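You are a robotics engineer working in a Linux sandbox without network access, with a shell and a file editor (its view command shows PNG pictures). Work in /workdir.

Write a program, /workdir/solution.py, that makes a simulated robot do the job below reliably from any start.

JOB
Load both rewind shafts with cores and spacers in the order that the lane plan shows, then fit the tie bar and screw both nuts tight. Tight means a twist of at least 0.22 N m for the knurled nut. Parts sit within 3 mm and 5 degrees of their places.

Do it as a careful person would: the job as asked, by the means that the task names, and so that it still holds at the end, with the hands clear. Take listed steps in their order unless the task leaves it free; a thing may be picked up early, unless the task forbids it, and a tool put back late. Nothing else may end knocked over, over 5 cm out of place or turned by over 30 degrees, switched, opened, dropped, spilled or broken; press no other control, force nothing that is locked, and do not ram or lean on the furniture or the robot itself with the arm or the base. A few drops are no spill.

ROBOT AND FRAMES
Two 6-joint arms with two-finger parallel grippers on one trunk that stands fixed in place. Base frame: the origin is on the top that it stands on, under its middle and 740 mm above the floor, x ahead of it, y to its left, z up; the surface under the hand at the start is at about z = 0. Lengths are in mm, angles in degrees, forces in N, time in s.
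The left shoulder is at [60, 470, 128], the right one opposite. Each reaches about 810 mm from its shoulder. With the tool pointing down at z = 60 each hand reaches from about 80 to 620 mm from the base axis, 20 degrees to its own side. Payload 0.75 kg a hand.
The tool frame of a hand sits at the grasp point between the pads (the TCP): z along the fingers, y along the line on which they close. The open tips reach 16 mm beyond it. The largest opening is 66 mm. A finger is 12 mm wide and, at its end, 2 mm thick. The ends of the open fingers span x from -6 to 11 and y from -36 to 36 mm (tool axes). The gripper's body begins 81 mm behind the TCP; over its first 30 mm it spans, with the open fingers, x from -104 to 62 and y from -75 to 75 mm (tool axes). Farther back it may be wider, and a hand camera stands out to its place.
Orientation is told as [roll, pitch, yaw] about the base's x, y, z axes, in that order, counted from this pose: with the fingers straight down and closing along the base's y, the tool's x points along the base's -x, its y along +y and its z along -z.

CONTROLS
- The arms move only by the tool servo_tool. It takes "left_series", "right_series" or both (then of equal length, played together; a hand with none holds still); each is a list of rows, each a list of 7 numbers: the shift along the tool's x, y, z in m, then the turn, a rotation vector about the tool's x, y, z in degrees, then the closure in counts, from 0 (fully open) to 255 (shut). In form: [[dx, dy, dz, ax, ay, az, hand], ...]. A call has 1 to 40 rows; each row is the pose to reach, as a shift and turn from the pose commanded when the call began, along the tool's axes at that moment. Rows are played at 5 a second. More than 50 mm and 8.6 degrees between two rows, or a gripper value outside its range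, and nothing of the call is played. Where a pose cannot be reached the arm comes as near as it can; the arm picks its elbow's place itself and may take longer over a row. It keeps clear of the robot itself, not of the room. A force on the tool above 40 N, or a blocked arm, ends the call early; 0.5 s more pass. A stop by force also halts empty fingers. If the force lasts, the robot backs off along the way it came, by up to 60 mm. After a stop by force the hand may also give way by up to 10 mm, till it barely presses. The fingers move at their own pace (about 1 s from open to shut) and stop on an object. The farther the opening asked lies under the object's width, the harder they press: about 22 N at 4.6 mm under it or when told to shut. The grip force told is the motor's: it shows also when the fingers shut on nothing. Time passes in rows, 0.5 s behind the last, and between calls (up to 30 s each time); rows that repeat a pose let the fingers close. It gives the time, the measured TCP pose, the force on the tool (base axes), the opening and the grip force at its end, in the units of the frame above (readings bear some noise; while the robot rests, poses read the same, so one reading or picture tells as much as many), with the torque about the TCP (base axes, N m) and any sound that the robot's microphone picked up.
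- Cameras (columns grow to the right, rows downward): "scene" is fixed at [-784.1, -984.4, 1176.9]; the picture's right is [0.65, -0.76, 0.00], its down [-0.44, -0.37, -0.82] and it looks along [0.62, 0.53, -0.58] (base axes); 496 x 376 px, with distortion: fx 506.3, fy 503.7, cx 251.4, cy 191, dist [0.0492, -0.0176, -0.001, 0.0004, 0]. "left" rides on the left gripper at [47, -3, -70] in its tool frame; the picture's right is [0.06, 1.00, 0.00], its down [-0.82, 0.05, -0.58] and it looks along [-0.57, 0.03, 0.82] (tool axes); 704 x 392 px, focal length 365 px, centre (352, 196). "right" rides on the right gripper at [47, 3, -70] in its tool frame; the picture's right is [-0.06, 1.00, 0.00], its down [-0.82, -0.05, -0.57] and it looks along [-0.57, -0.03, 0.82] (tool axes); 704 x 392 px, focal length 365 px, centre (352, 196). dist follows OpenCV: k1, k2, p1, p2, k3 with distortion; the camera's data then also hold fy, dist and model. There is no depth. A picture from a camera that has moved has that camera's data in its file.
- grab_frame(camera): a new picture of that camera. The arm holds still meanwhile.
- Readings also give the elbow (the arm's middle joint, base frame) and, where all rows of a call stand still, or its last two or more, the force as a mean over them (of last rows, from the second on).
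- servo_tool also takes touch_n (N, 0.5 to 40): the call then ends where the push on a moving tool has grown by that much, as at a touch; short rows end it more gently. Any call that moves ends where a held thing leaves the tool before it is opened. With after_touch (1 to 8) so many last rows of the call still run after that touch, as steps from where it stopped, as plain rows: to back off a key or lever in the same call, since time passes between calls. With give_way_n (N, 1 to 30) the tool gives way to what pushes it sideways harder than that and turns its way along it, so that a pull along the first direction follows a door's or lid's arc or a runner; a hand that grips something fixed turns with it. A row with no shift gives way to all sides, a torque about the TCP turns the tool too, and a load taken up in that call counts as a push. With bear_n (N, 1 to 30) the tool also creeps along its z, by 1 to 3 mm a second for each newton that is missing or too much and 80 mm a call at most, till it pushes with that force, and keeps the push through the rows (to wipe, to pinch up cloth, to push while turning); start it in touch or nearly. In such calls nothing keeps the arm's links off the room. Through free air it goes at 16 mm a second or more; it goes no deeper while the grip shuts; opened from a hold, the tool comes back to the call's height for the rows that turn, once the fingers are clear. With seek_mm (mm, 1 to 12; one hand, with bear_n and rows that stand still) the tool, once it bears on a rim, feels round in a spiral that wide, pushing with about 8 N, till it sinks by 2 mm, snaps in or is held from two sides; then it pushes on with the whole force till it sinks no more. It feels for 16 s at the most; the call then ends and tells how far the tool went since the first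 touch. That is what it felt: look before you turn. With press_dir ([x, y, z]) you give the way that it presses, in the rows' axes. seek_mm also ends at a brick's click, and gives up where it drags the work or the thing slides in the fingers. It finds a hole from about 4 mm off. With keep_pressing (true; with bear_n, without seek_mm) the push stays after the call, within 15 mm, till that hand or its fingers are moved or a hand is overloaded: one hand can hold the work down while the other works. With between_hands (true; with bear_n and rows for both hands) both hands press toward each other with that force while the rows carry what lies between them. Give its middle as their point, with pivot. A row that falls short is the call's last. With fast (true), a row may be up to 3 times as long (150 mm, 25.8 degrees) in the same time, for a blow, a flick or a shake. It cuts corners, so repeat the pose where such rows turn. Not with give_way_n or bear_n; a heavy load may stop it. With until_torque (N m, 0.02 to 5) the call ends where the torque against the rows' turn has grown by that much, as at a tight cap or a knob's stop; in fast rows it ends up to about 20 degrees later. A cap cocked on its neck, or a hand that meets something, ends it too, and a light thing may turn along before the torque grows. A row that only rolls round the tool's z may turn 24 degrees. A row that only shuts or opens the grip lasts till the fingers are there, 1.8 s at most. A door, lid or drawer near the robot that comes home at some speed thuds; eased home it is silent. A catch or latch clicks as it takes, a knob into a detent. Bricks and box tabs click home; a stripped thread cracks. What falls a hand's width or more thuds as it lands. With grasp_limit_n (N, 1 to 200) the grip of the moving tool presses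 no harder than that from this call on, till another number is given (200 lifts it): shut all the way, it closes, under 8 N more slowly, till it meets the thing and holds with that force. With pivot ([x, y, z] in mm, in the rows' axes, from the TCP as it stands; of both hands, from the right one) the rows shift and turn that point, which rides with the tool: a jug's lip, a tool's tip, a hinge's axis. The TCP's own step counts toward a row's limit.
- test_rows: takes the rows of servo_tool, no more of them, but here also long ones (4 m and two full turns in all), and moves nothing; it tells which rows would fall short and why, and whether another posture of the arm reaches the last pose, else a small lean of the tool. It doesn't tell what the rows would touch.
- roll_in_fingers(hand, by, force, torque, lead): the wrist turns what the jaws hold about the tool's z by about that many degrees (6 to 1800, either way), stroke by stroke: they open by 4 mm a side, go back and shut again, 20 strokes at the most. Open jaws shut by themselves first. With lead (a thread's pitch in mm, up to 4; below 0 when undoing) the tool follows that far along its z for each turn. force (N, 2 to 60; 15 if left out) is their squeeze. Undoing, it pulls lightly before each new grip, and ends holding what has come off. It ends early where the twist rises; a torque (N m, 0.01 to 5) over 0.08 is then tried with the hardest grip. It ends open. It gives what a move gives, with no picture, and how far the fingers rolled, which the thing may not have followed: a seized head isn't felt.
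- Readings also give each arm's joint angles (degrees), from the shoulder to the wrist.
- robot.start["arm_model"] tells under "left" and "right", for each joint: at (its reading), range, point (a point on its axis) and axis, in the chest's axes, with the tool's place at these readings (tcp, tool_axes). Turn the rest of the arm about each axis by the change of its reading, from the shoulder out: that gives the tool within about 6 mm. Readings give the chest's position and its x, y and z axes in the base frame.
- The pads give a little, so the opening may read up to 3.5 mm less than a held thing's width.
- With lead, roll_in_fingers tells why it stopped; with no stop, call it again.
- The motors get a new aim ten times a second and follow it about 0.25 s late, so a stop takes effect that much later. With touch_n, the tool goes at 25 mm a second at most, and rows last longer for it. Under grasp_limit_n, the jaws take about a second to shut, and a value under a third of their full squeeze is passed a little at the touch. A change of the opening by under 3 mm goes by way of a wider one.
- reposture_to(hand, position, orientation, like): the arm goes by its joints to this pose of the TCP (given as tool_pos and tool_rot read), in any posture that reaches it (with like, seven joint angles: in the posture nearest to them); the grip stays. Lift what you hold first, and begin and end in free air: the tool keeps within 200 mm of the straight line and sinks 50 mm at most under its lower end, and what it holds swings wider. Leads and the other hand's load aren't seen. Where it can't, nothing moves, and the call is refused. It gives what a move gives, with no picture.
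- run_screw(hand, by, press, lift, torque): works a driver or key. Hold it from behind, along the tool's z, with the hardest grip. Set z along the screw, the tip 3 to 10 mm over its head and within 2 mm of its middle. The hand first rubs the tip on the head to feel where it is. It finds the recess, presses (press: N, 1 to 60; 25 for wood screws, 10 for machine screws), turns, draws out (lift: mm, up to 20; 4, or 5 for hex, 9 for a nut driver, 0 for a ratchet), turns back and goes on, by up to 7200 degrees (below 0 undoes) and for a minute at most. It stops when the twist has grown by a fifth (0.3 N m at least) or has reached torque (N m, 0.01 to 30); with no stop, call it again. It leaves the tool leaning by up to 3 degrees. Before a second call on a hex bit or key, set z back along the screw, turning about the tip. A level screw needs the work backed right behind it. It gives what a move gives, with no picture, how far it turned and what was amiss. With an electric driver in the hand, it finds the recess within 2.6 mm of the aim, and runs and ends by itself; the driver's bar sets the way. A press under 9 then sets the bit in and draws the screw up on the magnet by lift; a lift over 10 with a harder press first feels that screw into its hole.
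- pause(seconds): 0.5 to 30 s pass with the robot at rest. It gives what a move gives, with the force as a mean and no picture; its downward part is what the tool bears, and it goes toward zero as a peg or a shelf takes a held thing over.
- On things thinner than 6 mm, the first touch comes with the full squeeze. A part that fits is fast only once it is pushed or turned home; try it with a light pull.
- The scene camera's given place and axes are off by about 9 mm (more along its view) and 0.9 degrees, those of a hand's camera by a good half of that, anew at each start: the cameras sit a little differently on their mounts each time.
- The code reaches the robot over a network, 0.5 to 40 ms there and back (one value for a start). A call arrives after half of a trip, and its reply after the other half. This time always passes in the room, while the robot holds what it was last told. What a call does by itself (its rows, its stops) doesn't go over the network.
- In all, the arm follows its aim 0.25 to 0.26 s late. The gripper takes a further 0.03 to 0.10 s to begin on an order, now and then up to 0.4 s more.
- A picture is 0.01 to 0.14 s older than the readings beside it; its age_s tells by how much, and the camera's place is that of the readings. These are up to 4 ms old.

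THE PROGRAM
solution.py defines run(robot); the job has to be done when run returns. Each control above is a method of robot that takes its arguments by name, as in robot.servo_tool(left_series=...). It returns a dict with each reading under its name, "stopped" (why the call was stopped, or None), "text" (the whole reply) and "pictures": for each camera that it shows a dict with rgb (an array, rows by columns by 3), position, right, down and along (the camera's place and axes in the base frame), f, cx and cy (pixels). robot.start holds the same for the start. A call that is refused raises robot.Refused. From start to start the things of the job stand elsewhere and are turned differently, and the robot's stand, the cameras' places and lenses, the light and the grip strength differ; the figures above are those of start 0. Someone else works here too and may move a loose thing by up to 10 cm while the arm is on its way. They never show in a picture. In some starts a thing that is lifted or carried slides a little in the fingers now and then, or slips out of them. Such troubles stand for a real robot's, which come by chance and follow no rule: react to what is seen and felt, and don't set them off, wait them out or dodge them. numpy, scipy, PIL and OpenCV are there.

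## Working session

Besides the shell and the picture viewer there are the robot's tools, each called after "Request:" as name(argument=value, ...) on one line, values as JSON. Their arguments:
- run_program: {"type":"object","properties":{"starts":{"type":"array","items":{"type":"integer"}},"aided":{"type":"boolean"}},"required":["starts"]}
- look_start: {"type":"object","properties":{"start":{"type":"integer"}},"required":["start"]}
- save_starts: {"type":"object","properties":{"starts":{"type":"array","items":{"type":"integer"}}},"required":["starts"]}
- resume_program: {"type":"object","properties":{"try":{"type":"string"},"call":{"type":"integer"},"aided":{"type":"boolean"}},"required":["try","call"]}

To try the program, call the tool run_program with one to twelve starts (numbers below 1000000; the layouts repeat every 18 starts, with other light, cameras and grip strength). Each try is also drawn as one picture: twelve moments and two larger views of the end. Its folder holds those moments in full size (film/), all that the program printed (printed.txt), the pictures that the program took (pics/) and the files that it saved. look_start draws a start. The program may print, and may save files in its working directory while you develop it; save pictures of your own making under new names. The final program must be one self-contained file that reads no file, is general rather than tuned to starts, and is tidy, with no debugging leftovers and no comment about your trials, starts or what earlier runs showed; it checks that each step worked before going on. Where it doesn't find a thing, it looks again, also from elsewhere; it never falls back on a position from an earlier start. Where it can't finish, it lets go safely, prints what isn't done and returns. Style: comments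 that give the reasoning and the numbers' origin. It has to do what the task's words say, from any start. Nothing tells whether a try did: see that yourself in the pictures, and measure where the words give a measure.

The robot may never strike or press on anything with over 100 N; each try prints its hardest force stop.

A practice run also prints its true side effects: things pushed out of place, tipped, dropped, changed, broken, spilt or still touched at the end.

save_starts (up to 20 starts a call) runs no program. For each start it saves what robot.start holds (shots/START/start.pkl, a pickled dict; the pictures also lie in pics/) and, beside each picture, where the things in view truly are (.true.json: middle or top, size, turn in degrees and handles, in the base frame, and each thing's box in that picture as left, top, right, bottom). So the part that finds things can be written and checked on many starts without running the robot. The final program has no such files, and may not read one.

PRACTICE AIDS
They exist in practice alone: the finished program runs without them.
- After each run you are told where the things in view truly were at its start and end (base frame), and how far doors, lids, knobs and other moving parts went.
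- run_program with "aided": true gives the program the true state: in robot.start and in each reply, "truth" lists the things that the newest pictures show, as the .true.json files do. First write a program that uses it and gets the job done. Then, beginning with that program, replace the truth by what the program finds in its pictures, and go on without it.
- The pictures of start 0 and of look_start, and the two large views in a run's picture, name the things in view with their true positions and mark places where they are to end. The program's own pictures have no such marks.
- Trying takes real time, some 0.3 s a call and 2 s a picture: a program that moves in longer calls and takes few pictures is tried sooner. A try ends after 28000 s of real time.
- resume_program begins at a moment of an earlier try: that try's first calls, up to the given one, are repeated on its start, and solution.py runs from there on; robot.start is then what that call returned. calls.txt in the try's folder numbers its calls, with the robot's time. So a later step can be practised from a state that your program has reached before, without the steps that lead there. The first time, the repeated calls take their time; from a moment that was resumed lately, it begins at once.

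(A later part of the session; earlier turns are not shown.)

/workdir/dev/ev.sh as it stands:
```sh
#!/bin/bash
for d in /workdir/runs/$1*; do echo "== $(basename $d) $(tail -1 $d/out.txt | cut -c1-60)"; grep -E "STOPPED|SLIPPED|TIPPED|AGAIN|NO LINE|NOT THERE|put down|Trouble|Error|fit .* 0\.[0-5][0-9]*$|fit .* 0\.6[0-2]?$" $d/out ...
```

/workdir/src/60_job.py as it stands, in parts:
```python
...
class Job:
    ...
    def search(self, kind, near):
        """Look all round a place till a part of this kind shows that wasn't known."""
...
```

Request:
run_program(starts=[103,53,54,55,56,57,58,59,60,61,62,63], aided=true)

```text
start 103: the program ran to its end; ended at 1050 s after 538 calls; force stops 0; side effects: none; picture: runs/038_start103/film.png
truly, at the start (base frame, mm): narrow core middle [446.0, -36.0, 8.0], turned -126.0 degrees; narrow spacer middle [214.0, -166.0, 8.0], turned 124.0 degrees; medium spacer middle [361.0, -370.0, 11.0], turned -123.0 degrees; medium core middle [215.0, 291.0, 11.0], turned -13.0 degrees; narrow core middle [293.0, 278.0, 8.0], turned 105.0 degrees; narrow spacer middle [59.0, -203.0, 8.0], turned -175.0 degrees; wide spacer middle [369.0, -237.0, 15.0], turned 96.0 degrees; wide core middle [434.0, 103.0, 15.0], turned 159.0 degrees; medium core middle [445.0, -190.0, 11.0], turned -31.0 degrees; medium spacer middle [422.0, 262.0, 11.0], turned 161.0 degrees; tie bar middle [137.0, 55.0, 6.0], turned -119.0 degrees; knurled nut middle [355.0, -149.0, 9.0], turned 37.0 degrees; leaflet middle [609.0, 255.0, 133.0], turned -93.0 degrees; lane plan middle [602.0, -186.0, 133.0], turned -90.0 degrees
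truly, at the end (base frame, mm): narrow core middle [314.0, 88.0, 64.0], turned -121.0 degrees; narrow spacer middle [314.0, -28.0, 27.0], turned 122.0 degrees; medium spacer middle [314.0, -28.0, 112.0], turned -75.0 degrees; medium core middle [314.0, 88.0, 112.0], turned -23.0 degrees; narrow core middle [314.0, 88.0, 27.0], turned 86.0 degrees; narrow spacer middle [314.0, -28.0, 64.0], turned 168.0 degrees; wide spacer middle [314.0, 88.0, 86.0], turned 125.0 degrees; wide core middle [314.0, -28.0, 86.0], turned 133.0 degrees; medium core middle [314.0, -28.0, 46.0], turned -16.0 degrees; medium spacer middle [314.0, 88.0, 46.0], turned 144.0 degrees; tie bar middle [313.0, 31.0, 129.0], turned -90.0 degrees; knurled nut middle [314.0, -28.0, 144.0], turned -30.0 degrees; knurled nut middle [314.0, 88.0, 144.0], turned 100.0 degrees

start 53: the program ran to its end; ended at 1008 s after 521 calls; force stops 0; side effects: none; picture: runs/038_start53/film.png
truly, at the start (base frame, mm): narrow core middle [122.0, 119.0, 8.0], turned 107.0 degrees; narrow spacer middle [359.0, -330.0, 8.0], turned -55.0 degrees; medium spacer middle [94.0, -76.0, 11.0], turned -57.0 degrees; medium core middle [291.0, 372.0, 11.0], turned 74.0 degrees; narrow core middle [424.0, -11.0, 8.0], turned 62.0 degrees; narrow spacer middle [190.0, -182.0, 8.0], turned 167.0 degrees; wide spacer middle [328.0, -150.0, 15.0], turned -156.0 degrees; wide core middle [218.0, 254.0, 15.0], turned -5.0 degrees; medium core middle [436.0, -114.0, 11.0], turned -78.0 degrees; medium spacer middle [344.0, 201.0, 11.0], turned -146.0 degrees; tie bar middle [204.0, 81.0, 6.0], turned 86.0 degrees; knurled nut middle [144.0, 229.0, 9.0], turned -27.0 degrees; knurled nut middle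 [406.0, -234.0, 9.0], turned 50.0 degrees; leaflet middle [578.0, 280.0, 133.0], turned -82.0 degrees; lane plan middle [611.0, -214.0, 133.0], turned -91.0 degrees
truly, at the end (base frame, mm): narrow core middle [314.0, 88.0, 27.0], turned 134.0 degrees; narrow spacer middle [314.0, -28.0, 64.0], turned -24.0 degrees; medium spacer middle [314.0, -28.0, 112.0], turned 5.0 degrees; medium core middle [314.0, 88.0, 112.0], turned 39.0 degrees; narrow core middle [314.0, 88.0, 64.0], turned 59.0 degrees; narrow spacer middle [314.0, -28.0, 27.0], turned 159.0 degrees; wide spacer middle [314.0, 88.0, 86.0], turned -145.0 degrees; wide core middle [314.0, -28.0, 86.0], turned -10.0 degrees; medium core middle [314.0, -28.0, 46.0], turned -67.0 degrees; medium spacer middle [314.0, 88.0, 46.0], turned -136.0 degrees; tie bar middle [313.0, 31.0, 129.0], turned 90.0 degrees; knurled nut middle [314.0, 88.0, 144.0], turned -89.0 degrees; knurled nut middle [314.0, -28.0, 144.0], turned 7.0 degrees; leaflet middle [578.0, 280.0, 133.0], turned -82.0 degrees

start 54: the program ran to its end; ended at 1047 s after 545 calls; force stops 0; side effects: none; picture: runs/038_start54/film.png
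truly, at the start (base frame, mm): narrow core middle [250.0, 264.0, 8.0], turned -79.0 degrees; narrow spacer middle [281.0, -30.0, 8.0], turned 132.0 degrees; medium spacer middle [279.0, -164.0, 11.0], turned -82.0 degrees; medium core middle [407.0, 259.0, 11.0], turned 80.0 degrees; narrow core middle [125.0, 123.0, 8.0], turned 129.0 degrees; narrow spacer middle [503.0, -9.0, 8.0], turned 95.0 degrees; wide spacer middle [315.0, -354.0, 15.0], turned 66.0 degrees; wide core middle [383.0, 159.0, 15.0], turned 114.0 degrees; medium core middle [235.0, -266.0, 11.0], turned 131.0 degrees; medium spacer middle [494.0, 123.0, 11.0], turned -104.0 degrees; tie bar middle [162.0, -95.0, 6.0], turned -126.0 degrees; knurled nut middle [276.0, 102.0, 9.0], turned 149.0 degrees; knurled nut middle [415.0, -228.0, 9.0], turned -171.0 degrees; leaflet middle [664.0, 234.0, 133.0], turned -90.0 degrees; lane plan middle [646.0, -340.0, 133.0], turned -96.0 degrees
truly, at the end (base frame, mm): narrow spacer middle [364.0, -78.0, 27.0], turned 7.0 degrees; medium spacer middle [364.0, -78.0, 112.0], turned -42.0 degrees; medium core middle [364.0, 38.0, 112.0], turned 53.0 degrees; narrow spacer middle [364.0, -78.0, 64.0], turned 100.0 degrees; wide spacer middle [364.0, 38.0, 86.0], turned 102.0 degrees; wide core middle [364.0, -78.0, 86.0], turned 65.0 degrees; medium core middle [364.0, -78.0, 46.0], turned 125.0 degrees; medium spacer middle [364.0, 38.0, 46.0], turned -120.0 degrees; tie bar middle [363.0, -21.0, 129.0], turned -90.0 degrees; knurled nut middle [364.0, 38.0, 144.0], turned 17.0 degrees; knurled nut middle [364.0, -78.0, 144.0], turned 128.0 degrees

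start 55: the program ran to its end; ended at 930 s after 486 calls; force stops 0; side effects: none; picture: runs/038_start55/film.png
truly, at the start (base frame, mm): narrow core middle [114.0, 124.0, 8.0], turned 27.0 degrees; narrow spacer middle [193.0, -184.0, 8.0], turned -154.0 degrees; medium spacer middle [403.0, -211.0, 11.0], turned -114.0 degrees; medium core middle [426.0, 314.0, 11.0], turned -30.0 degrees; narrow core middle [512.0, -85.0, 8.0], turned -84.0 degrees; narrow spacer middle [169.0, -289.0, 8.0], turned 157.0 degrees; wide spacer middle [534.0, 50.0, 15.0], turned -144.0 degrees; wide core middle [111.0, -48.0, 15.0], turned 80.0 degrees; medium spacer middle [475.0, 159.0, 11.0], turned -35.0 degrees; tie bar middle [245.0, 23.0, 6.0], turned 94.0 degrees; knurled nut middle [267.0, 282.0, 9.0], turned -42.0 degrees; knurled nut middle [251.0, -304.0, 9.0], turned 80.0 degrees; leaflet middle [643.0, 317.0, 133.0], turned -93.0 degrees
truly, at the end (base frame, mm): narrow core middle [364.0, 38.0, 27.0], turned 54.0 degrees; narrow spacer middle [364.0, -78.0, 27.0], turned -174.0 degrees; medium spacer middle [364.0, -78.0, 112.0], turned -100.0 degrees; medium core middle [364.0, 38.0, 112.0], turned -44.0 degrees; narrow core middle [364.0, 38.0, 64.0], turned -68.0 degrees; narrow spacer middle [364.0, -78.0, 64.0], turned 136.0 degrees; wide spacer middle [364.0, 38.0, 86.0], turned -154.0 degrees; wide core middle [364.0, -78.0, 86.0], turned 102.0 degrees; medium core middle [364.0, -78.0, 46.0], turned 97.0 degrees; medium spacer middle [364.0, 38.0, 46.0], turned -38.0 degrees; tie bar middle [363.0, -21.0, 129.0], turned 90.0 degrees; knurled nut middle [364.0, 38.0, 144.0], turned -133.0 degrees; knurled nut middle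 [364.0, -78.0, 144.0], turned 20.0 degrees

start 56: the program ran to its end; ended at 1040 s after 551 calls; force stops 0; side effects: none; picture: runs/038_start56/film.png
truly, at the start (base frame, mm): narrow core middle [90.0, -85.0, 8.0], turned -42.0 degrees; narrow spacer middle [249.0, -170.0, 8.0], turned -165.0 degrees; medium spacer middle [285.0, -388.0, 11.0], turned 67.0 degrees; medium core middle [59.0, 139.0, 11.0], turned 17.0 degrees; narrow core middle [246.0, -33.0, 8.0], turned -164.0 degrees; narrow spacer middle [360.0, -239.0, 8.0], turned -64.0 degrees; wide spacer middle [466.0, -214.0, 15.0], turned 58.0 degrees; wide core middle [231.0, 58.0, 15.0], turned -149.0 degrees; medium core middle [420.0, -391.0, 11.0], turned -73.0 degrees; medium spacer middle [457.0, 324.0, 11.0], turned 112.0 degrees; tie bar middle [492.0, 96.0, 6.0], turned 104.0 degrees; knurled nut middle [301.0, 191.0, 9.0], turned -117.0 degrees; knurled nut middle [531.0, -78.0, 9.0], turned 65.0 degrees; leaflet middle [663.0, 230.0, 133.0], turned -90.0 degrees
truly, at the end (base frame, mm): narrow core middle [364.0, 38.0, 64.0], turned -21.0 degrees; narrow spacer middle [364.0, -78.0, 27.0], turned -179.0 degrees; medium spacer middle [364.0, -78.0, 112.0], turned 96.0 degrees; medium core middle [364.0, 38.0, 112.0], turned 43.0 degrees; narrow core middle [364.0, 38.0, 27.0], turned -133.0 degrees; narrow spacer middle [364.0, -78.0, 64.0], turned -50.0 degrees; wide spacer middle [364.0, 38.0, 86.0], turned 84.0 degrees; wide core middle [364.0, -78.0, 86.0], turned -176.0 degrees; medium core middle [364.0, -78.0, 46.0], turned -68.0 degrees; medium spacer middle [364.0, 38.0, 46.0], turned 82.0 degrees; tie bar middle [363.0, -19.0, 129.0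], turned 90.0 degrees; knurled nut middle [364.0, 38.0, 144.0], turned 167.0 degrees; knurled nut middle [364.0, -78.0, 144.0], turned 9.0 degrees

start 57: the program ran to its end; ended at 1086 s after 558 calls; force stops 0; side effects: none; picture: runs/038_start57/film.png
truly, at the start (base frame, mm): narrow core middle [207.0, 48.0, 8.0], turned 141.0 degrees; narrow spacer middle [357.0, -357.0, 8.0], turned -98.0 degrees; medium spacer middle [156.0, -71.0, 11.0], turned 137.0 degrees; medium core middle [85.0, 324.0, 11.0], turned -151.0 degrees; narrow core middle [391.0, 160.0, 8.0], turned 30.0 degrees; wide spacer middle [409.0, -205.0, 15.0], turned 37.0 degrees; wide core middle [372.0, 274.0, 15.0], turned 59.0 degrees; medium core middle [450.0, -10.0, 11.0], turned -87.0 degrees; medium spacer middle [459.0, 313.0, 11.0], turned 128.0 degrees; tie bar middle [263.0, -250.0, 6.0], turned 161.0 degrees; knurled nut middle [299.0, 286.0, 9.0], turned -128.0 degrees; knurled nut middle [464.0, 58.0, 9.0], turned -105.0 degrees; leaflet middle [632.0, 210.0, 133.0], turned -90.0 degrees
truly, at the end (base frame, mm): narrow core middle [364.0, 38.0, 27.0], turned 154.0 degrees; narrow spacer middle [364.0, -78.0, 27.0], turned -67.0 degrees; medium spacer middle [364.0, -78.0, 112.0], turned 117.0 degrees; medium core middle [364.0, -78.0, 46.0], turned -169.0 degrees; narrow core middle [364.0, 38.0, 64.0], turned 20.0 degrees; narrow spacer middle [364.0, -78.0, 64.0], turned 102.0 degrees; wide spacer middle [364.0, 38.0, 86.0], turned 58.0 degrees; wide core middle [364.0, -78.0, 86.0], turned 36.0 degrees; medium core middle [364.0, 38.0, 112.0], turned -35.0 degrees; medium spacer middle [364.0, 38.0, 46.0], turned 116.0 degrees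; tie bar middle [363.0, -20.0, 129.0], turned -90.0 degrees; knurled nut middle [364.0, 38.0, 144.0], turned 140.0 degrees; knurled nut middle [364.0, -78.0, 144.0], turned 137.0 degrees

start 58: the program ran to its end; ended at 1053 s after 565 calls; force stops 0; side effects: none; picture: runs/038_start58/film.png
truly, at the start (base frame, mm): narrow core middle [236.0, 249.0, 8.0], turned 151.0 degrees; narrow spacer middle [485.0, -108.0, 8.0], turned 130.0 degrees; medium spacer middle [188.0, -166.0, 11.0], turned 152.0 degrees; medium core middle [453.0, 308.0, 11.0], turned -9.0 degrees; narrow core middle [243.0, 63.0, 8.0], turned 59.0 degrees; narrow spacer middle [292.0, -203.0, 8.0], turned 12.0 degrees; wide spacer middle [366.0, -372.0, 15.0], turned -106.0 degrees; wide core middle [363.0, 367.0, 15.0], turned 90.0 degrees; medium core middle [249.0, -404.0, 11.0], turned 23.0 degrees; medium spacer middle [468.0, 217.0, 11.0], turned 100.0 degrees; tie bar middle [149.0, -41.0, 6.0], turned 15.0 degrees; knurled nut middle [472.0, 87.0, 9.0], turned -108.0 degrees; knurled nut middle [496.0, -286.0, 9.0], turned -96.0 degrees; lane plan middle [661.0, -224.0, 133.0], turned -89.0 degrees; leaflet middle [641.0, 217.0, 133.0], turned -95.0 degrees
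truly, at the end (base frame, mm): narrow core middle [364.0, 38.0, 27.0], turned 145.0 degrees; narrow spacer middle [364.0, -78.0, 64.0], turned 125.0 degrees; medium spacer middle [364.0, -78.0, 112.0], turned 137.0 degrees; medium core middle [364.0, 38.0, 112.0], turned -150.0 degrees; narrow core middle [364.0, 38.0, 64.0], turned 64.0 degrees; narrow spacer middle [364.0, -78.0, 27.0], turned 27.0 degrees; wide spacer middle [364.0, 38.0, 86.0], turned -66.0 degrees; wide core middle [364.0, -78.0, 86.0], turned 50.0 degrees; medium core middle [364.0, -78.0, 46.0], turned 53.0 degrees; medium spacer middle [364.0, 38.0, 46.0], turned 94.0 degrees; tie bar middle [363.0, -21.0, 129.0], turned 90.0 degrees; knurled nut middle [364.0, 38.0, 144.0], turned -175.0 degrees; knurled nut middle [364.0, -78.0, 144.0], turned -166.0 degrees

start 59: the program ran to its end; ended at 1089 s after 568 calls; force stops 0; side effects: none; picture: runs/038_start59/film.png
truly, at the start (base frame, mm): narrow core middle [72.0, -106.0, 8.0], turned 11.0 degrees; narrow spacer middle [249.0, -323.0, 8.0], turned -21.0 degrees; medium spacer middle [387.0, -297.0, 11.0], turned 81.0 degrees; medium core middle [423.0, 255.0, 11.0], turned 72.0 degrees; narrow core middle [176.0, -147.0, 8.0], turned -8.0 degrees; narrow spacer middle [258.0, -237.0, 8.0], turned 22.0 degrees; wide spacer middle [447.0, -376.0, 15.0], turned 169.0 degrees; wide core middle [268.0, 145.0, 15.0], turned 2.0 degrees; medium core middle [364.0, -455.0, 11.0], turned 110.0 degrees; medium spacer middle [490.0, 119.0, 11.0], turned -48.0 degrees; tie bar middle [499.0, -97.0, 6.0], turned 96.0 degrees; knurled nut middle [365.0, 139.0, 9.0], turned -7.0 degrees; knurled nut middle [456.0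, -251.0, 9.0], turned 88.0 degrees; leaflet middle [666.0, 110.0, 133.0], turned -89.0 degrees; lane plan middle [622.0, -398.0, 133.0], turned -85.0 degrees
truly, at the end (base frame, mm): narrow core middle [364.0, -62.0, 64.0], turned -15.0 degrees; narrow spacer middle [364.0, -178.0, 27.0], turned -16.0 degrees; medium spacer middle [364.0, -62.0, 46.0], turned 85.0 degrees; medium core middle [364.0, -62.0, 112.0], turned 8.0 degrees; narrow core middle [364.0, -62.0, 27.0], turned -16.0 degrees; narrow spacer middle [364.0, -178.0, 64.0], turned 72.0 degrees; wide spacer middle [364.0, -62.0, 86.0], turned 180.0 degrees; wide core middle [364.0, -178.0, 86.0], turned -29.0 degrees; medium core middle [364.0, -178.0, 46.0], turned 151.0 degrees; medium spacer middle [364.0, -178.0, 112.0], turned -108.0 degrees; tie bar middle [363.0, -120.0, 129.0], turned 90.0 degrees; knurled nut middle [364.0, -178.0, 144.0], turned -90.0 degrees; knurled nut middle [364.0, -62.0, 144.0], turned 119.0 degrees; lane plan middle [622.0, -398.0, 133.0], turned -85.0 degrees

start 60: the program ran to its end; ended at 981 s after 506 calls; force stops 0; side effects: none; picture: runs/038_start60/film.png
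truly, at the start (base frame, mm): narrow core middle [435.0, 193.0, 8.0], turned -4.0 degrees; narrow spacer middle [345.0, -165.0, 8.0], turned -2.0 degrees; medium spacer middle [262.0, -212.0, 11.0], turned -150.0 degrees; medium core middle [403.0, 458.0, 11.0], turned 12.0 degrees; narrow core middle [471.0, 94.0, 8.0], turned 164.0 degrees; narrow spacer middle [416.0, -327.0, 8.0], turned 51.0 degrees; wide spacer middle [495.0, 0.0, 15.0], turned 103.0 degrees; wide core middle [210.0, 103.0, 15.0], turned -82.0 degrees; medium core middle [246.0, -318.0, 11.0], turned -172.0 degrees; medium spacer middle [171.0, 187.0, 11.0], turned -136.0 degrees; tie bar middle [185.0, -42.0, 6.0], turned 70.0 degrees; knurled nut middle [373.0, 312.0, 9.0], turned -115.0 degrees; knurled nut middle [484.0, -190.0, 9.0], turned 132.0 degrees; leaflet middle [661.0, 214.0, 133.0], turned -91.0 degrees
truly, at the end (base frame, mm): narrow core middle [364.0, 88.0, 27.0], turned 16.0 degrees; narrow spacer middle [364.0, -28.0, 27.0], turned 11.0 degrees; medium spacer middle [364.0, -28.0, 112.0], turned -137.0 degrees; medium core middle [364.0, 88.0, 112.0], turned -36.0 degrees; narrow core middle [364.0, 88.0, 64.0], turned 158.0 degrees; narrow spacer middle [364.0, -28.0, 64.0], turned 67.0 degrees; wide spacer middle [364.0, 88.0, 86.0], turned 108.0 degrees; wide core middle [364.0, -28.0, 86.0], turned -107.0 degrees; medium core middle [364.0, -28.0, 46.0], turned -157.0 degrees; medium spacer middle [364.0, 88.0, 46.0], turned -104.0 degrees; tie bar middle [363.0, 30.0, 129.0], turned 90.0 degrees; knurled nut middle [364.0, 88.0, 144.0], turned 144.0 degrees; knurled nut middle [364.0, -28.0, 144.0], turned 74.0 degrees

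start 61: the program ran to its end; ended at 948 s after 492 calls; force stops 0; side effects: none; picture: runs/038_start61/film.png
truly, at the start (base frame, mm): narrow core middle [269.0, 84.0, 8.0], turned -53.0 degrees; narrow spacer middle [401.0, -337.0, 8.0], turned 109.0 degrees; medium spacer middle [180.0, 86.0, 11.0], turned 138.0 degrees; medium core middle [493.0, 343.0, 11.0], turned -145.0 degrees; narrow core middle [310.0, 259.0, 8.0], turned -56.0 degrees; narrow spacer middle [356.0, -215.0, 8.0], turned 125.0 degrees; wide spacer middle [132.0, -296.0, 15.0], turned -59.0 degrees; wide core middle [445.0, 161.0, 15.0], turned 63.0 degrees; medium core middle [222.0, -386.0, 11.0], turned -80.0 degrees; medium spacer middle [497.0, 52.0, 11.0], turned -111.0 degrees; tie bar middle [185.0, -77.0, 6.0], turned 117.0 degrees; knurled nut middle [456.0, -254.0, 9.0], turned 122.0 degrees; leaflet middle [663.0, 159.0, 133.0], turned -92.0 degrees
truly, at the end (base frame, mm): narrow core middle [364.0, 38.0, 64.0], turned 52.0 degrees; narrow spacer middle [364.0, -78.0, 64.0], turned 133.0 degrees; medium spacer middle [364.0, 38.0, 46.0], turned 165.0 degrees; medium core middle [364.0, 38.0, 112.0], turned -155.0 degrees; narrow core middle [364.0, 38.0, 27.0], turned -84.0 degrees; narrow spacer middle [364.0, -78.0, 27.0], turned 133.0 degrees; wide spacer middle [364.0, 38.0, 86.0], turned -83.0 degrees; wide core middle [364.0, -78.0, 86.0], turned 49.0 degrees; medium core middle [364.0, -78.0, 46.0], turned -53.0 degrees; medium spacer middle [363.0, -78.0, 112.0], turned -110.0 degrees; tie bar middle [363.0, -21.0, 129.0], turned 90.0 degrees; knurled nut middle [364.0, 38.0, 144.0], turned 5.0 degrees; knurled nut middle [364.0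, -78.0, 144.0], turned 55.0 degrees

start 62: the program ran to its end; ended at 1055 s after 555 calls; force stops 0; side effects: none; picture: runs/038_start62/film.png
truly, at the start (base frame, mm): narrow core middle [214.0, 268.0, 8.0], turned 73.0 degrees; narrow spacer middle [371.0, -277.0, 8.0], turned -28.0 degrees; medium spacer middle [310.0, -84.0, 11.0], turned 162.0 degrees; medium core middle [84.0, 166.0, 11.0], turned -38.0 degrees; narrow core middle [470.0, 360.0, 8.0], turned 2.0 degrees; narrow spacer middle [221.0, -240.0, 8.0], turned 26.0 degrees; wide spacer middle [333.0, -172.0, 15.0], turned 27.0 degrees; wide core middle [478.0, 474.0, 15.0], turned -142.0 degrees; medium core middle [515.0, -66.0, 11.0], turned 167.0 degrees; medium spacer middle [394.0, 297.0, 11.0], turned 9.0 degrees; tie bar middle [201.0, 49.0, 6.0], turned -72.0 degrees; knurled nut middle [476.0, 83.0, 9.0], turned 141.0 degrees; knurled nut middle [465.0, -146.0, 9.0], turned 130.0 degrees; lane plan middle [663.0, -160.0, 133.0], turned -90.0 degrees
truly, at the end (base frame, mm): narrow core middle [364.0, 138.0, 27.0], turned 83.0 degrees; narrow spacer middle [364.0, 22.0, 27.0], turned 1.0 degrees; medium spacer middle [364.0, 22.0, 112.0], turned 161.0 degrees; medium core middle [364.0, 138.0, 112.0], turned -4.0 degrees; narrow core middle [364.0, 138.0, 64.0], turned -3.0 degrees; narrow spacer middle [364.0, 22.0, 64.0], turned 31.0 degrees; wide spacer middle [364.0, 138.0, 86.0], turned 102.0 degrees; wide core middle [364.0, 22.0, 86.0], turned -175.0 degrees; medium core middle [364.0, 22.0, 46.0], turned -179.0 degrees; medium spacer middle [364.0, 138.0, 46.0], turned -10.0 degrees; tie bar middle [363.0, 81.0, 129.0], turned -90.0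 degrees; knurled nut middle [364.0, 138.0, 144.0], turned 74.0 degrees; knurled nut middle [364.0, 22.0, 144.0], turned 89.0 degrees

start 63: the program ran to its end; ended at 969 s after 514 calls; force stops 0; side effects: none; picture: runs/038_start63/film.png
truly, at the start (base frame, mm): narrow core middle [512.0, 122.0, 8.0], turned -80.0 degrees; narrow spacer middle [308.0, -443.0, 8.0], turned 99.0 degrees; medium spacer middle [278.0, 187.0, 11.0], turned -137.0 degrees; medium core middle [79.0, 177.0, 11.0], turned -51.0 degrees; narrow core middle [481.0, 44.0, 8.0], turned -67.0 degrees; narrow spacer middle [313.0, -350.0, 8.0], turned 108.0 degrees; wide core middle [312.0, 307.0, 15.0], turned -71.0 degrees; medium core middle [183.0, -147.0, 11.0], turned -175.0 degrees; medium spacer middle [392.0, 301.0, 11.0], turned -174.0 degrees; tie bar middle [458.0, -173.0, 6.0], turned -87.0 degrees; knurled nut middle [474.0, 206.0, 9.0], turned 6.0 degrees; knurled nut middle [376.0, -206.0, 9.0], turned 97.0 degrees; leaflet middle [671.0, 231.0, 133.0], turned -90.0 degrees
truly, at the end (base frame, mm): narrow core middle [364.0, 38.0, 27.0], turned -97.0 degrees; narrow spacer middle [364.0, -78.0, 64.0], turned 145.0 degrees; medium spacer middle [364.0, 38.0, 46.0], turned -145.0 degrees; medium core middle [364.0, 38.0, 112.0], turned -7.0 degrees; narrow core middle [364.0, 38.0, 64.0], turned -105.0 degrees; narrow spacer middle [364.0, -78.0, 27.0], turned 134.0 degrees; wide spacer middle [364.0, 38.0, 86.0], turned -140.0 degrees; wide core middle [364.0, -78.0, 86.0], turned -98.0 degrees; medium core middle [364.0, -78.0, 46.0], turned 169.0 degrees; medium spacer middle [364.0, -78.0, 112.0], turned 155.0 degrees; tie bar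 middle [363.0, -20.0, 129.0], turned -90.0 degrees; knurled nut middle [364.0, 38.0, 144.0], turned -70.0 degrees; knurled nut middle [364.0, -78.0, 144.0], turned 45.0 degrees; lane plan middle [613.0, -331.0, 133.0], turned -85.0 degrees
```

```bash
cd /workdir; n=$(ls runs | tail -1 | cut -c1-3); dev/ev.sh $n; cat > dev/lift.py <<'E'
import re,glob,collections,sys
import numpy as np
T=collections.Counter(); H=collections.Counter(); U=[]
for f in sorted(glob.glob(f'/workdir/runs/{sys.argv[1]}*/out.txt')):
    L=[]
    for l in open(f):
        if 'lowered' in l: L.append(l)
        if 'SEATED' in l:
            s=l.split('SEATED')[1].split()[0]; H[s.find('#'*8)]+=1
            m=[re.search(r'lowered ([\d.]+) \[([^\]]*)\].*, ([\d.]+)\], (\d+)\)\]',x) for x in L[-2:]]
            if len(m)==2 and all(m): T[int(m[0][4]),int(m[1][4])]+=1; U.append(float(m[1][3])-float(m[0][3]))
            L=[]
print('tilt before/after',sorted(T.items())); print('heights',sorted(H.items())); print('rise',sorted(collections.Counter(U).items()))
E
python3 dev/lift.py $n
```

```text
== 038_start103 [538 1050s] real 965.84 cpu 113.45
[70 126s] TIPPED -8.76
[162 324s] TIPPED -12.09
[179 361s] NOT THERE [('nut', array([ 355.98, -142.29])), ('spacer 15 mm', array([  93.18, -160.82]))]
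[314 624s] put down [180. 100.   0.] 165
[415 826s] put down [180. -25.   0.] -135
[438 872s] fit nut [ 2.61 -0.04  1.67 17.95  0.01] 0.33
== 038_start53 [521 1008s] real 955.63 cpu 113.64
[130 263s] TIPPED -5.41
[141 280s] TIPPED -15.26
[143 284s] NO LINE UP [ 58.83  59.11  11.46   2.86 130.99   3.6 ]
[144 284s] put down [ 205. -150.    0.] 75
[190 382s] TIPPED -6.18
[424 833s] fit nut [ 2.49 -0.15  1.27 17.68  0.06] 0.43
== 038_start54 [545 1047s] real 962.94 cpu 106.64
[240 478s] TIPPED -5.63
[242 482s] NO LINE UP [60.49 57.06 11.51 -0.39 96.18  0.63]
[243 482s] put down [180.  75.   0.] -75
[454 876s] fit nut [ 2.9  -0.21  0.62 16.51  0.04] 0.44
== 038_start55 [486 930s] real 854.77 cpu 90.11
[156 307s] TIPPED -5.27
[394 762s] fit nut [ 2.53 -0.04  1.31 17.52 -0.  ] 0.46
== 038_start56 [551 1040s] real 949.13 cpu 103.95
[106 207s] NOT THERE [('tie bar', array([478.69, 150.46])), ('spacer 22 mm', array([ 283.66, -388.93]))]
[241 475s] TIPPED -5.01
[272 536s] TIPPED -7.48
[429 826s] put down [230. -75.   0.] 60
== 038_start57 [558 1086s] real 1000.95 cpu 117.5
[124 242s] put down [230.   0.   0.] -90
[150 299s] TIPPED -11.22
[266 536s] TIPPED -5.54
[268 539s] NO LINE UP [ 57.65  57.31  11.16   3.06 105.95   4.  ]
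[269 539s] put down [230.  50.   0.] 50
[439 865s] put down [230. -75.   0.] -65
== 038_start58 [565 1053s] real 975.09 cpu 111.34
[67 123s] TIPPED -8.34
[69 126s] NO LINE UP [ 53.23  55.02  16.05   3.54 118.33   2.67]
[70 126s] put down [355. 175.   0.] -55
[274 536s] TIPPED -11.68
[276 540s] NO LINE UP [ 53.19  57.72  11.94   3.84 124.45   2.51]
[277 540s] put down [380. 175.   0.] -55
[367 702s] fit nut [ 2.19 -0.08  1.61 18.19 -0.06] 0.38
== 038_start59 [568 1089s] real 1008.67 cpu 123.09
[222 434s] TIPPED -6.12
[224 437s] NO LINE UP [60.83 52.69 20.66 -0.18 91.51 -6.05]
[225 437s] put down [230. -50.   0.] -75
[251 491s] TIPPED -10.53
[257 501s] TIPPED -7.21
[259 504s] NO LINE UP [ 53.33  58.67  11.13  -1.93 131.06  -0.84]
[260 504s] put down [230. -50.   0.] 65
[285 552s] TIPPED -10.99
[307 593s] put down [230. -75.   0.] -80
[457 874s] put down [230. -75.   0.] -40
[480 920s] fit nut [ 3.29 -0.04 -0.25 14.76 -0.02] 0.3
== 038_start60 [506 981s] real 891.26 cpu 97.15
[98 192s] NOT THERE [('core 22 mm', array([403.7 , 458.39])), ('tie bar', array([206.99,  13.58]))]
[320 627s] fit nut [ 2.18  0.02  2.5  20.96 -0.2 ] 0.39
== 038_start61 [492 948s] real 886.9 cpu 93.56
[238 474s] NOT THERE [('nut', array([ 457.18, -249.59])), ('core 22 mm', array([425.56, 297.14]))]
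[315 614s] fit nut [ 2.41  0.06  0.92 16.74  0.08] 0.38
== 038_start62 [555 1055s] real 957.83 cpu 107.54
[70 125s] TIPPED -6.89
[164 318s] TIPPED -8.56
[211 405s] put down [130. -25.   0.] 125
[337 646s] fit nut [ 1.61  0.16  3.08 20.59 -0.02] 0.26
[421 804s] put down [230.  25.   0.] 75
[498 981s] SLIPPED nut 28.6 [385.42  23.54 151.  ]
== 038_start63 [514 969s] real 887.74 cpu 91.33
[268 512s] TIPPED -5.13
[429 808s] fit nut [ 1.72 -0.52  1.92 16.79 -0.05] 0.44
tilt before/after [((0, 0), 31), ((0, 1), 2), ((1, 0), 4), ((1, 1), 40), ((1, 2), 1), ((2, 0), 2), ((2, 1), 4), ((2, 2), 18), ((2, 3), 1), ((3, 2), 3), ((3, 3), 11), ((3, 4), 1), ((5, 5), 1), ((6, 6), 1)]
heights [(0, 20), (1, 38), (2, 36), (3, 14), (4, 2), (5, 7), (6, 3)]
rise [(-1.0, 1), (0.0, 8), (1.0, 35), (2.0, 27), (3.0, 27), (4.0, 13), (5.0, 5), (6.0, 3), (7.0, 1)]
```

```bash
cd /workdir && grep -v settle runs/038_start62/out.txt | tail -22 | cut -c1-420; python3 - <<'E'
import pickle
for run,c in (('038_start62',498),('027_start42',427)):
    L=pickle.load(open(f'/workdir/runs/{run}/log.pkl','rb'))
    for i in (c-1,c):
        print(L[i][0], {k:(v if k[-6:]!='series' else (len(v),v[-1])) for k,v in L[i][1].items()}); print(L[i][2]['text'])
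E
grep -h "SEATED \.\.\.\.\.\.\?\.\?\.\?#" runs/02[67]*/out.txt runs/038*/out.txt | cut -c1-170
```

```text
[457 885s] gripped 35.3 7.8 [ 0.11  0.09 12.01]
[458 888s] stroke 141.93 0.07 [([364.0, 138.0, 144.0], 0), ([364.0, 22.0, 150.0], 0)]
[466 903s] gripped 34.7 8.3 [0.02 0.39 9.59]
[467 907s] stroke 140.64 0.07 [([364.0, 138.0, 144.0], 0), ([364.0, 22.0, 148.0], 0)]
[473 920s] gripped 35.0 9.0 [ 0.54  0.17 13.  ]
[474 925s] stroke 139.35 0.07 [([364.0, 138.0, 144.0], 0), ([364.0, 22.0, 147.0], 0)]
[480 938s] gripped 35.3 8.3 [ 0.74 -0.1  12.83]
[481 943s] stroke 138.07 0.06 [([364.0, 138.0, 144.0], 0), ([364.0, 22.0, 146.0], 0)]
[491 960s] gripped 35.0 8.7 [-0.08  0.35  7.95]
[492 965s] stroke 136.79 0.06 [([364.0, 138.0, 144.0], 0), ([364.0, 22.0, 145.0], 0)]
[497 976s] gripped 35.0 7.9 [ 0.42  0.2  17.43]
[498 981s] STOPPED ['stopped in row 12 (left hand): the torque grew by the amount asked; the commanded pose is now the measured one']
[498 981s] SLIPPED nut 28.6 [385.42  23.54 151.  ]
[504 994s] gripped 35.3 5.7 [ 0.5   0.18 12.48]
[505 996s] STOPPED ['stopped in row 6 (left hand): the torque grew by the amount asked; the commanded pose is now the measured one']
[505 996s] stroke 136.44 -0.11 [([364.0, 138.0, 144.0], 0), ([364.0, 22.0, 144.0], 0)]
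[513 1008s] gripped 34.4 32.6 [ 0.15 -0.09 11.96]
[539 1028s] TIGHT [0.   0.   0.14 0.27 0.24 0.25 0.28 0.25 0.23 0.16 0.14 0.16 0.16 0.31 0.16 0.17 0.18 0.21 0.2  0.15 0.13 0.32 0.2  0.2  0.23 0.21 0.43 0.63] 62.75 0.0
[540 1030s] STEP last check of nut A
[545 1042s] gripped 34.2 33.3 [ 0.75 -0.1  11.67]
[552 1047s] TIGHT [0.   0.   0.19 0.32 0.36 0.36 0.36 0.41 0.41] 16.74 -0.3
[555 1055s] real 957.83 cpu 107.54
servo_tool {'left_series': (8, [0.0, 0.0, 0.0, 0.0, 0.0, 0.0, 255]), 'grasp_limit_n': 8}
time_s: 975.8
left_tool_pos: [367.3, 19.9, 164.6]
left_tool_rot: [-4.4, -2.0, 97.9]
left_force: [-1.9, 3.0, -7.8]
left_mean force: [-0.52, 0.75, -5.96]
left_moment: [-0.07, -0.04, -0.01]
left_finger_gap: 35.0
left_grip_force: 7.9
left_joint angles: [57.5, 43.9, 0.0, 34.5, -4.9, 101.6, 154.2]
left_elbow: [195.0, 259.0, 303.0]
right_tool_pos: [263.5, -500.3, 309.9]
right_tool_rot: [0.7, 12.4, 27.7]
right_force: [-0.5, -0.7, 0.3]
right_mean force: [0.17, 0.1, 0.13]
right_moment: [0.03, 0.0, 0.03]
right_finger_gap: 66.1
right_grip_force: 0.2
right_joint angles: [-2.9, -20.2, 0.0, 95.7, -6.4, 115.4, -32.8]
right_elbow: [13.0, -467.7, 430.1]
left joints allow a turn about the tool's z of: [330.0, -20.0]
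chest position: [0.0, 0.2, 128.0]
chest axes: [[1.0, 0.0, -0.0001], [0.0, 1.0, 0.0], [0.0001, 0.0, 1.0]]
servo_tool {'left_series': (13, [0.0, 0.0, 0.0, 0.0, 0.0, 309.2748191804603, 255]), 'until_torque': 0.12}
time_s: 980.6
left_tool_pos: [382.1, 25.4, 165.5]
left_tool_rot: [-0.8, 6.0, -168.1]
left_force: [0.9, -1.6, -6.0]
left_moment: [0.01, -0.11, 0.09]
left_finger_gap: 28.6
left_grip_force: 5.2
left_joint angles: [56.2, 43.2, 0.0, 35.7, -6.0, 99.5, -113.0]
left_elbow: [198.0, 263.1, 306.1]
right_tool_pos: [263.4, -500.3, 309.9]
right_tool_rot: [0.7, 12.4, 27.7]
right_force: [0.0, 0.1, 0.2]
right_moment: [-0.01, 0.0, -0.02]
right_finger_gap: 66.1
right_grip_force: 0.0
right_joint angles: [-2.9, -20.2, 0.0, 95.7, -6.4, 115.4, -32.8]
right_elbow: [13.0, -467.7, 430.1]
left joints allow a turn about the tool's z of: [60.0, -280.0]
chest position: [0.0, 0.2, 128.0]
chest axes: [[1.0, 0.0, -0.0001], [0.0, 1.0, 0.0], [0.0001, 0.0, 1.0]]
stopped in row 12 (left hand): the torque grew by the amount asked; the commanded pose is now the measured one
servo_tool {'right_series': (8, [0.0, 0.0, 0.0, 0.0, 0.0, 0.0, 255]), 'grasp_limit_n': 8}
time_s: 853.9
left_tool_pos: [256.1, 500.5, 304.9]
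left_tool_rot: [-1.9, 11.1, -27.9]
left_force: [-0.1, -0.2, -0.6]
left_mean force: [0.08, -0.12, 0.0]
left_moment: [-0.03, -0.02, 0.01]
left_finger_gap: 65.8
left_grip_force: 0.1
left_joint angles: [-4.5, -22.1, 0.0, 98.1, -4.7, 114.3, -33.9]
left_elbow: [2.9, 465.0, 428.1]
right_tool_pos: [363.6, -31.2, 160.8]
right_tool_rot: [-1.5, -1.0, -150.9]
right_force: [7.8, 10.6, 2.4]
right_mean force: [7.54, 10.41, 2.76]
right_moment: [-0.21, 0.14, 0.0]
right_finger_gap: 35.1
right_grip_force: 8.2
right_joint angles: [54.7, 39.5, 0.0, 43.0, 1.8, 97.7, -154.2]
right_elbow: [197.1, -277.1, 320.9]
right joints allow a turn about the tool's z of: [330.0, -20.0]
chest position: [0.1, 0.0, 127.8]
chest axes: [[1.0, 0.0, 0.0], [0.0, 1.0, 0.0], [0.0, 0.0, 1.0]]
servo_tool {'right_series': (13, [0.0, 0.0, 0.0, 0.0, 0.0, 309.19511542978023, 255]), 'until_torque': 0.12}
time_s: 860.1
left_tool_pos: [256.1, 500.5, 304.9]
left_tool_rot: [-1.9, 11.1, -28.0]
left_force: [0.1, 0.0, -0.8]
left_moment: [0.01, 0.0, 0.01]
left_finger_gap: 65.8
left_grip_force: 0.1
left_joint angles: [-4.5, -22.1, 0.0, 98.1, -4.7, 114.3, -33.9]
left_elbow: [2.9, 465.0, 428.1]
right_tool_pos: [355.5, -20.4, 165.2]
right_tool_rot: [0.4, 3.0, -52.2]
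right_force: [2.7, 3.7, 1.3]
right_moment: [0.02, 0.07, 0.03]
right_finger_gap: 28.9
right_grip_force: 0.9
right_joint angles: [55.7, 39.4, 0.0, 42.5, 2.8, 96.8, 108.2]
right_elbow: [193.0, -274.9, 322.2]
right joints allow a turn about the tool's z of: [60.0, -280.0]
chest position: [0.1, 0.0, 127.8]
chest axes: [[1.0, 0.0, 0.0], [0.0, 1.0, 0.0], [0.0, 0.0, 1.0]]
stopped in row 13 (right hand): the torque grew by the amount asked; the commanded pose is now the measured one
[74 138s] SEATED ......################.......................................................................................................... 0.0
[71 138s] SEATED .....#################.......................................................................................................... 0.0
[72 138s] SEATED .....##################......................................................................................................... 0.0
[75 142s] SEATED ......################.......................................................................................................... 0.0
[77 147s] SEATED .....##################......................................................................................................... 0.0
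[78 141s] SEATED .....#################.......................................................................................................... 0.0
[72 134s] SEATED ......#################......................................................................................................... 0.0
[73 139s] SEATED ......###############........................................................................................................... 0.0
[76 143s] SEATED .....#################.......................................................................................................... 0.0
[71 136s] SEATED .....#################.......................................................................................................... 0.0
[76 146s] SEATED ......#################......................................................................................................... 0.41
[75 141s] SEATED .....#################.......................................................................................................... 0.0
[81 146s] SEATED ......#################......................................................................................................... 0.29
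[74 137s] SEATED ......#################......................................................................................................... 0.2
[75 137s] SEATED .....#################.......................................................................................................... 0.05
[74 136s] SEATED .....#################.......................................................................................................... 0.0
[98 182s] SEATED .....################........................................................................................................... 0.0
[71 127s] SEATED ......################.......................................................................................................... 0.0
[73 132s] SEATED .....#################.......................................................................................................... 0.0
[72 132s] SEATED .....##################......................................................................................................... 0.0
[82 145s] SEATED .....##################......................................................................................................... 0.0
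[73 131s] SEATED .....#################.......................................................................................................... 0.0
```

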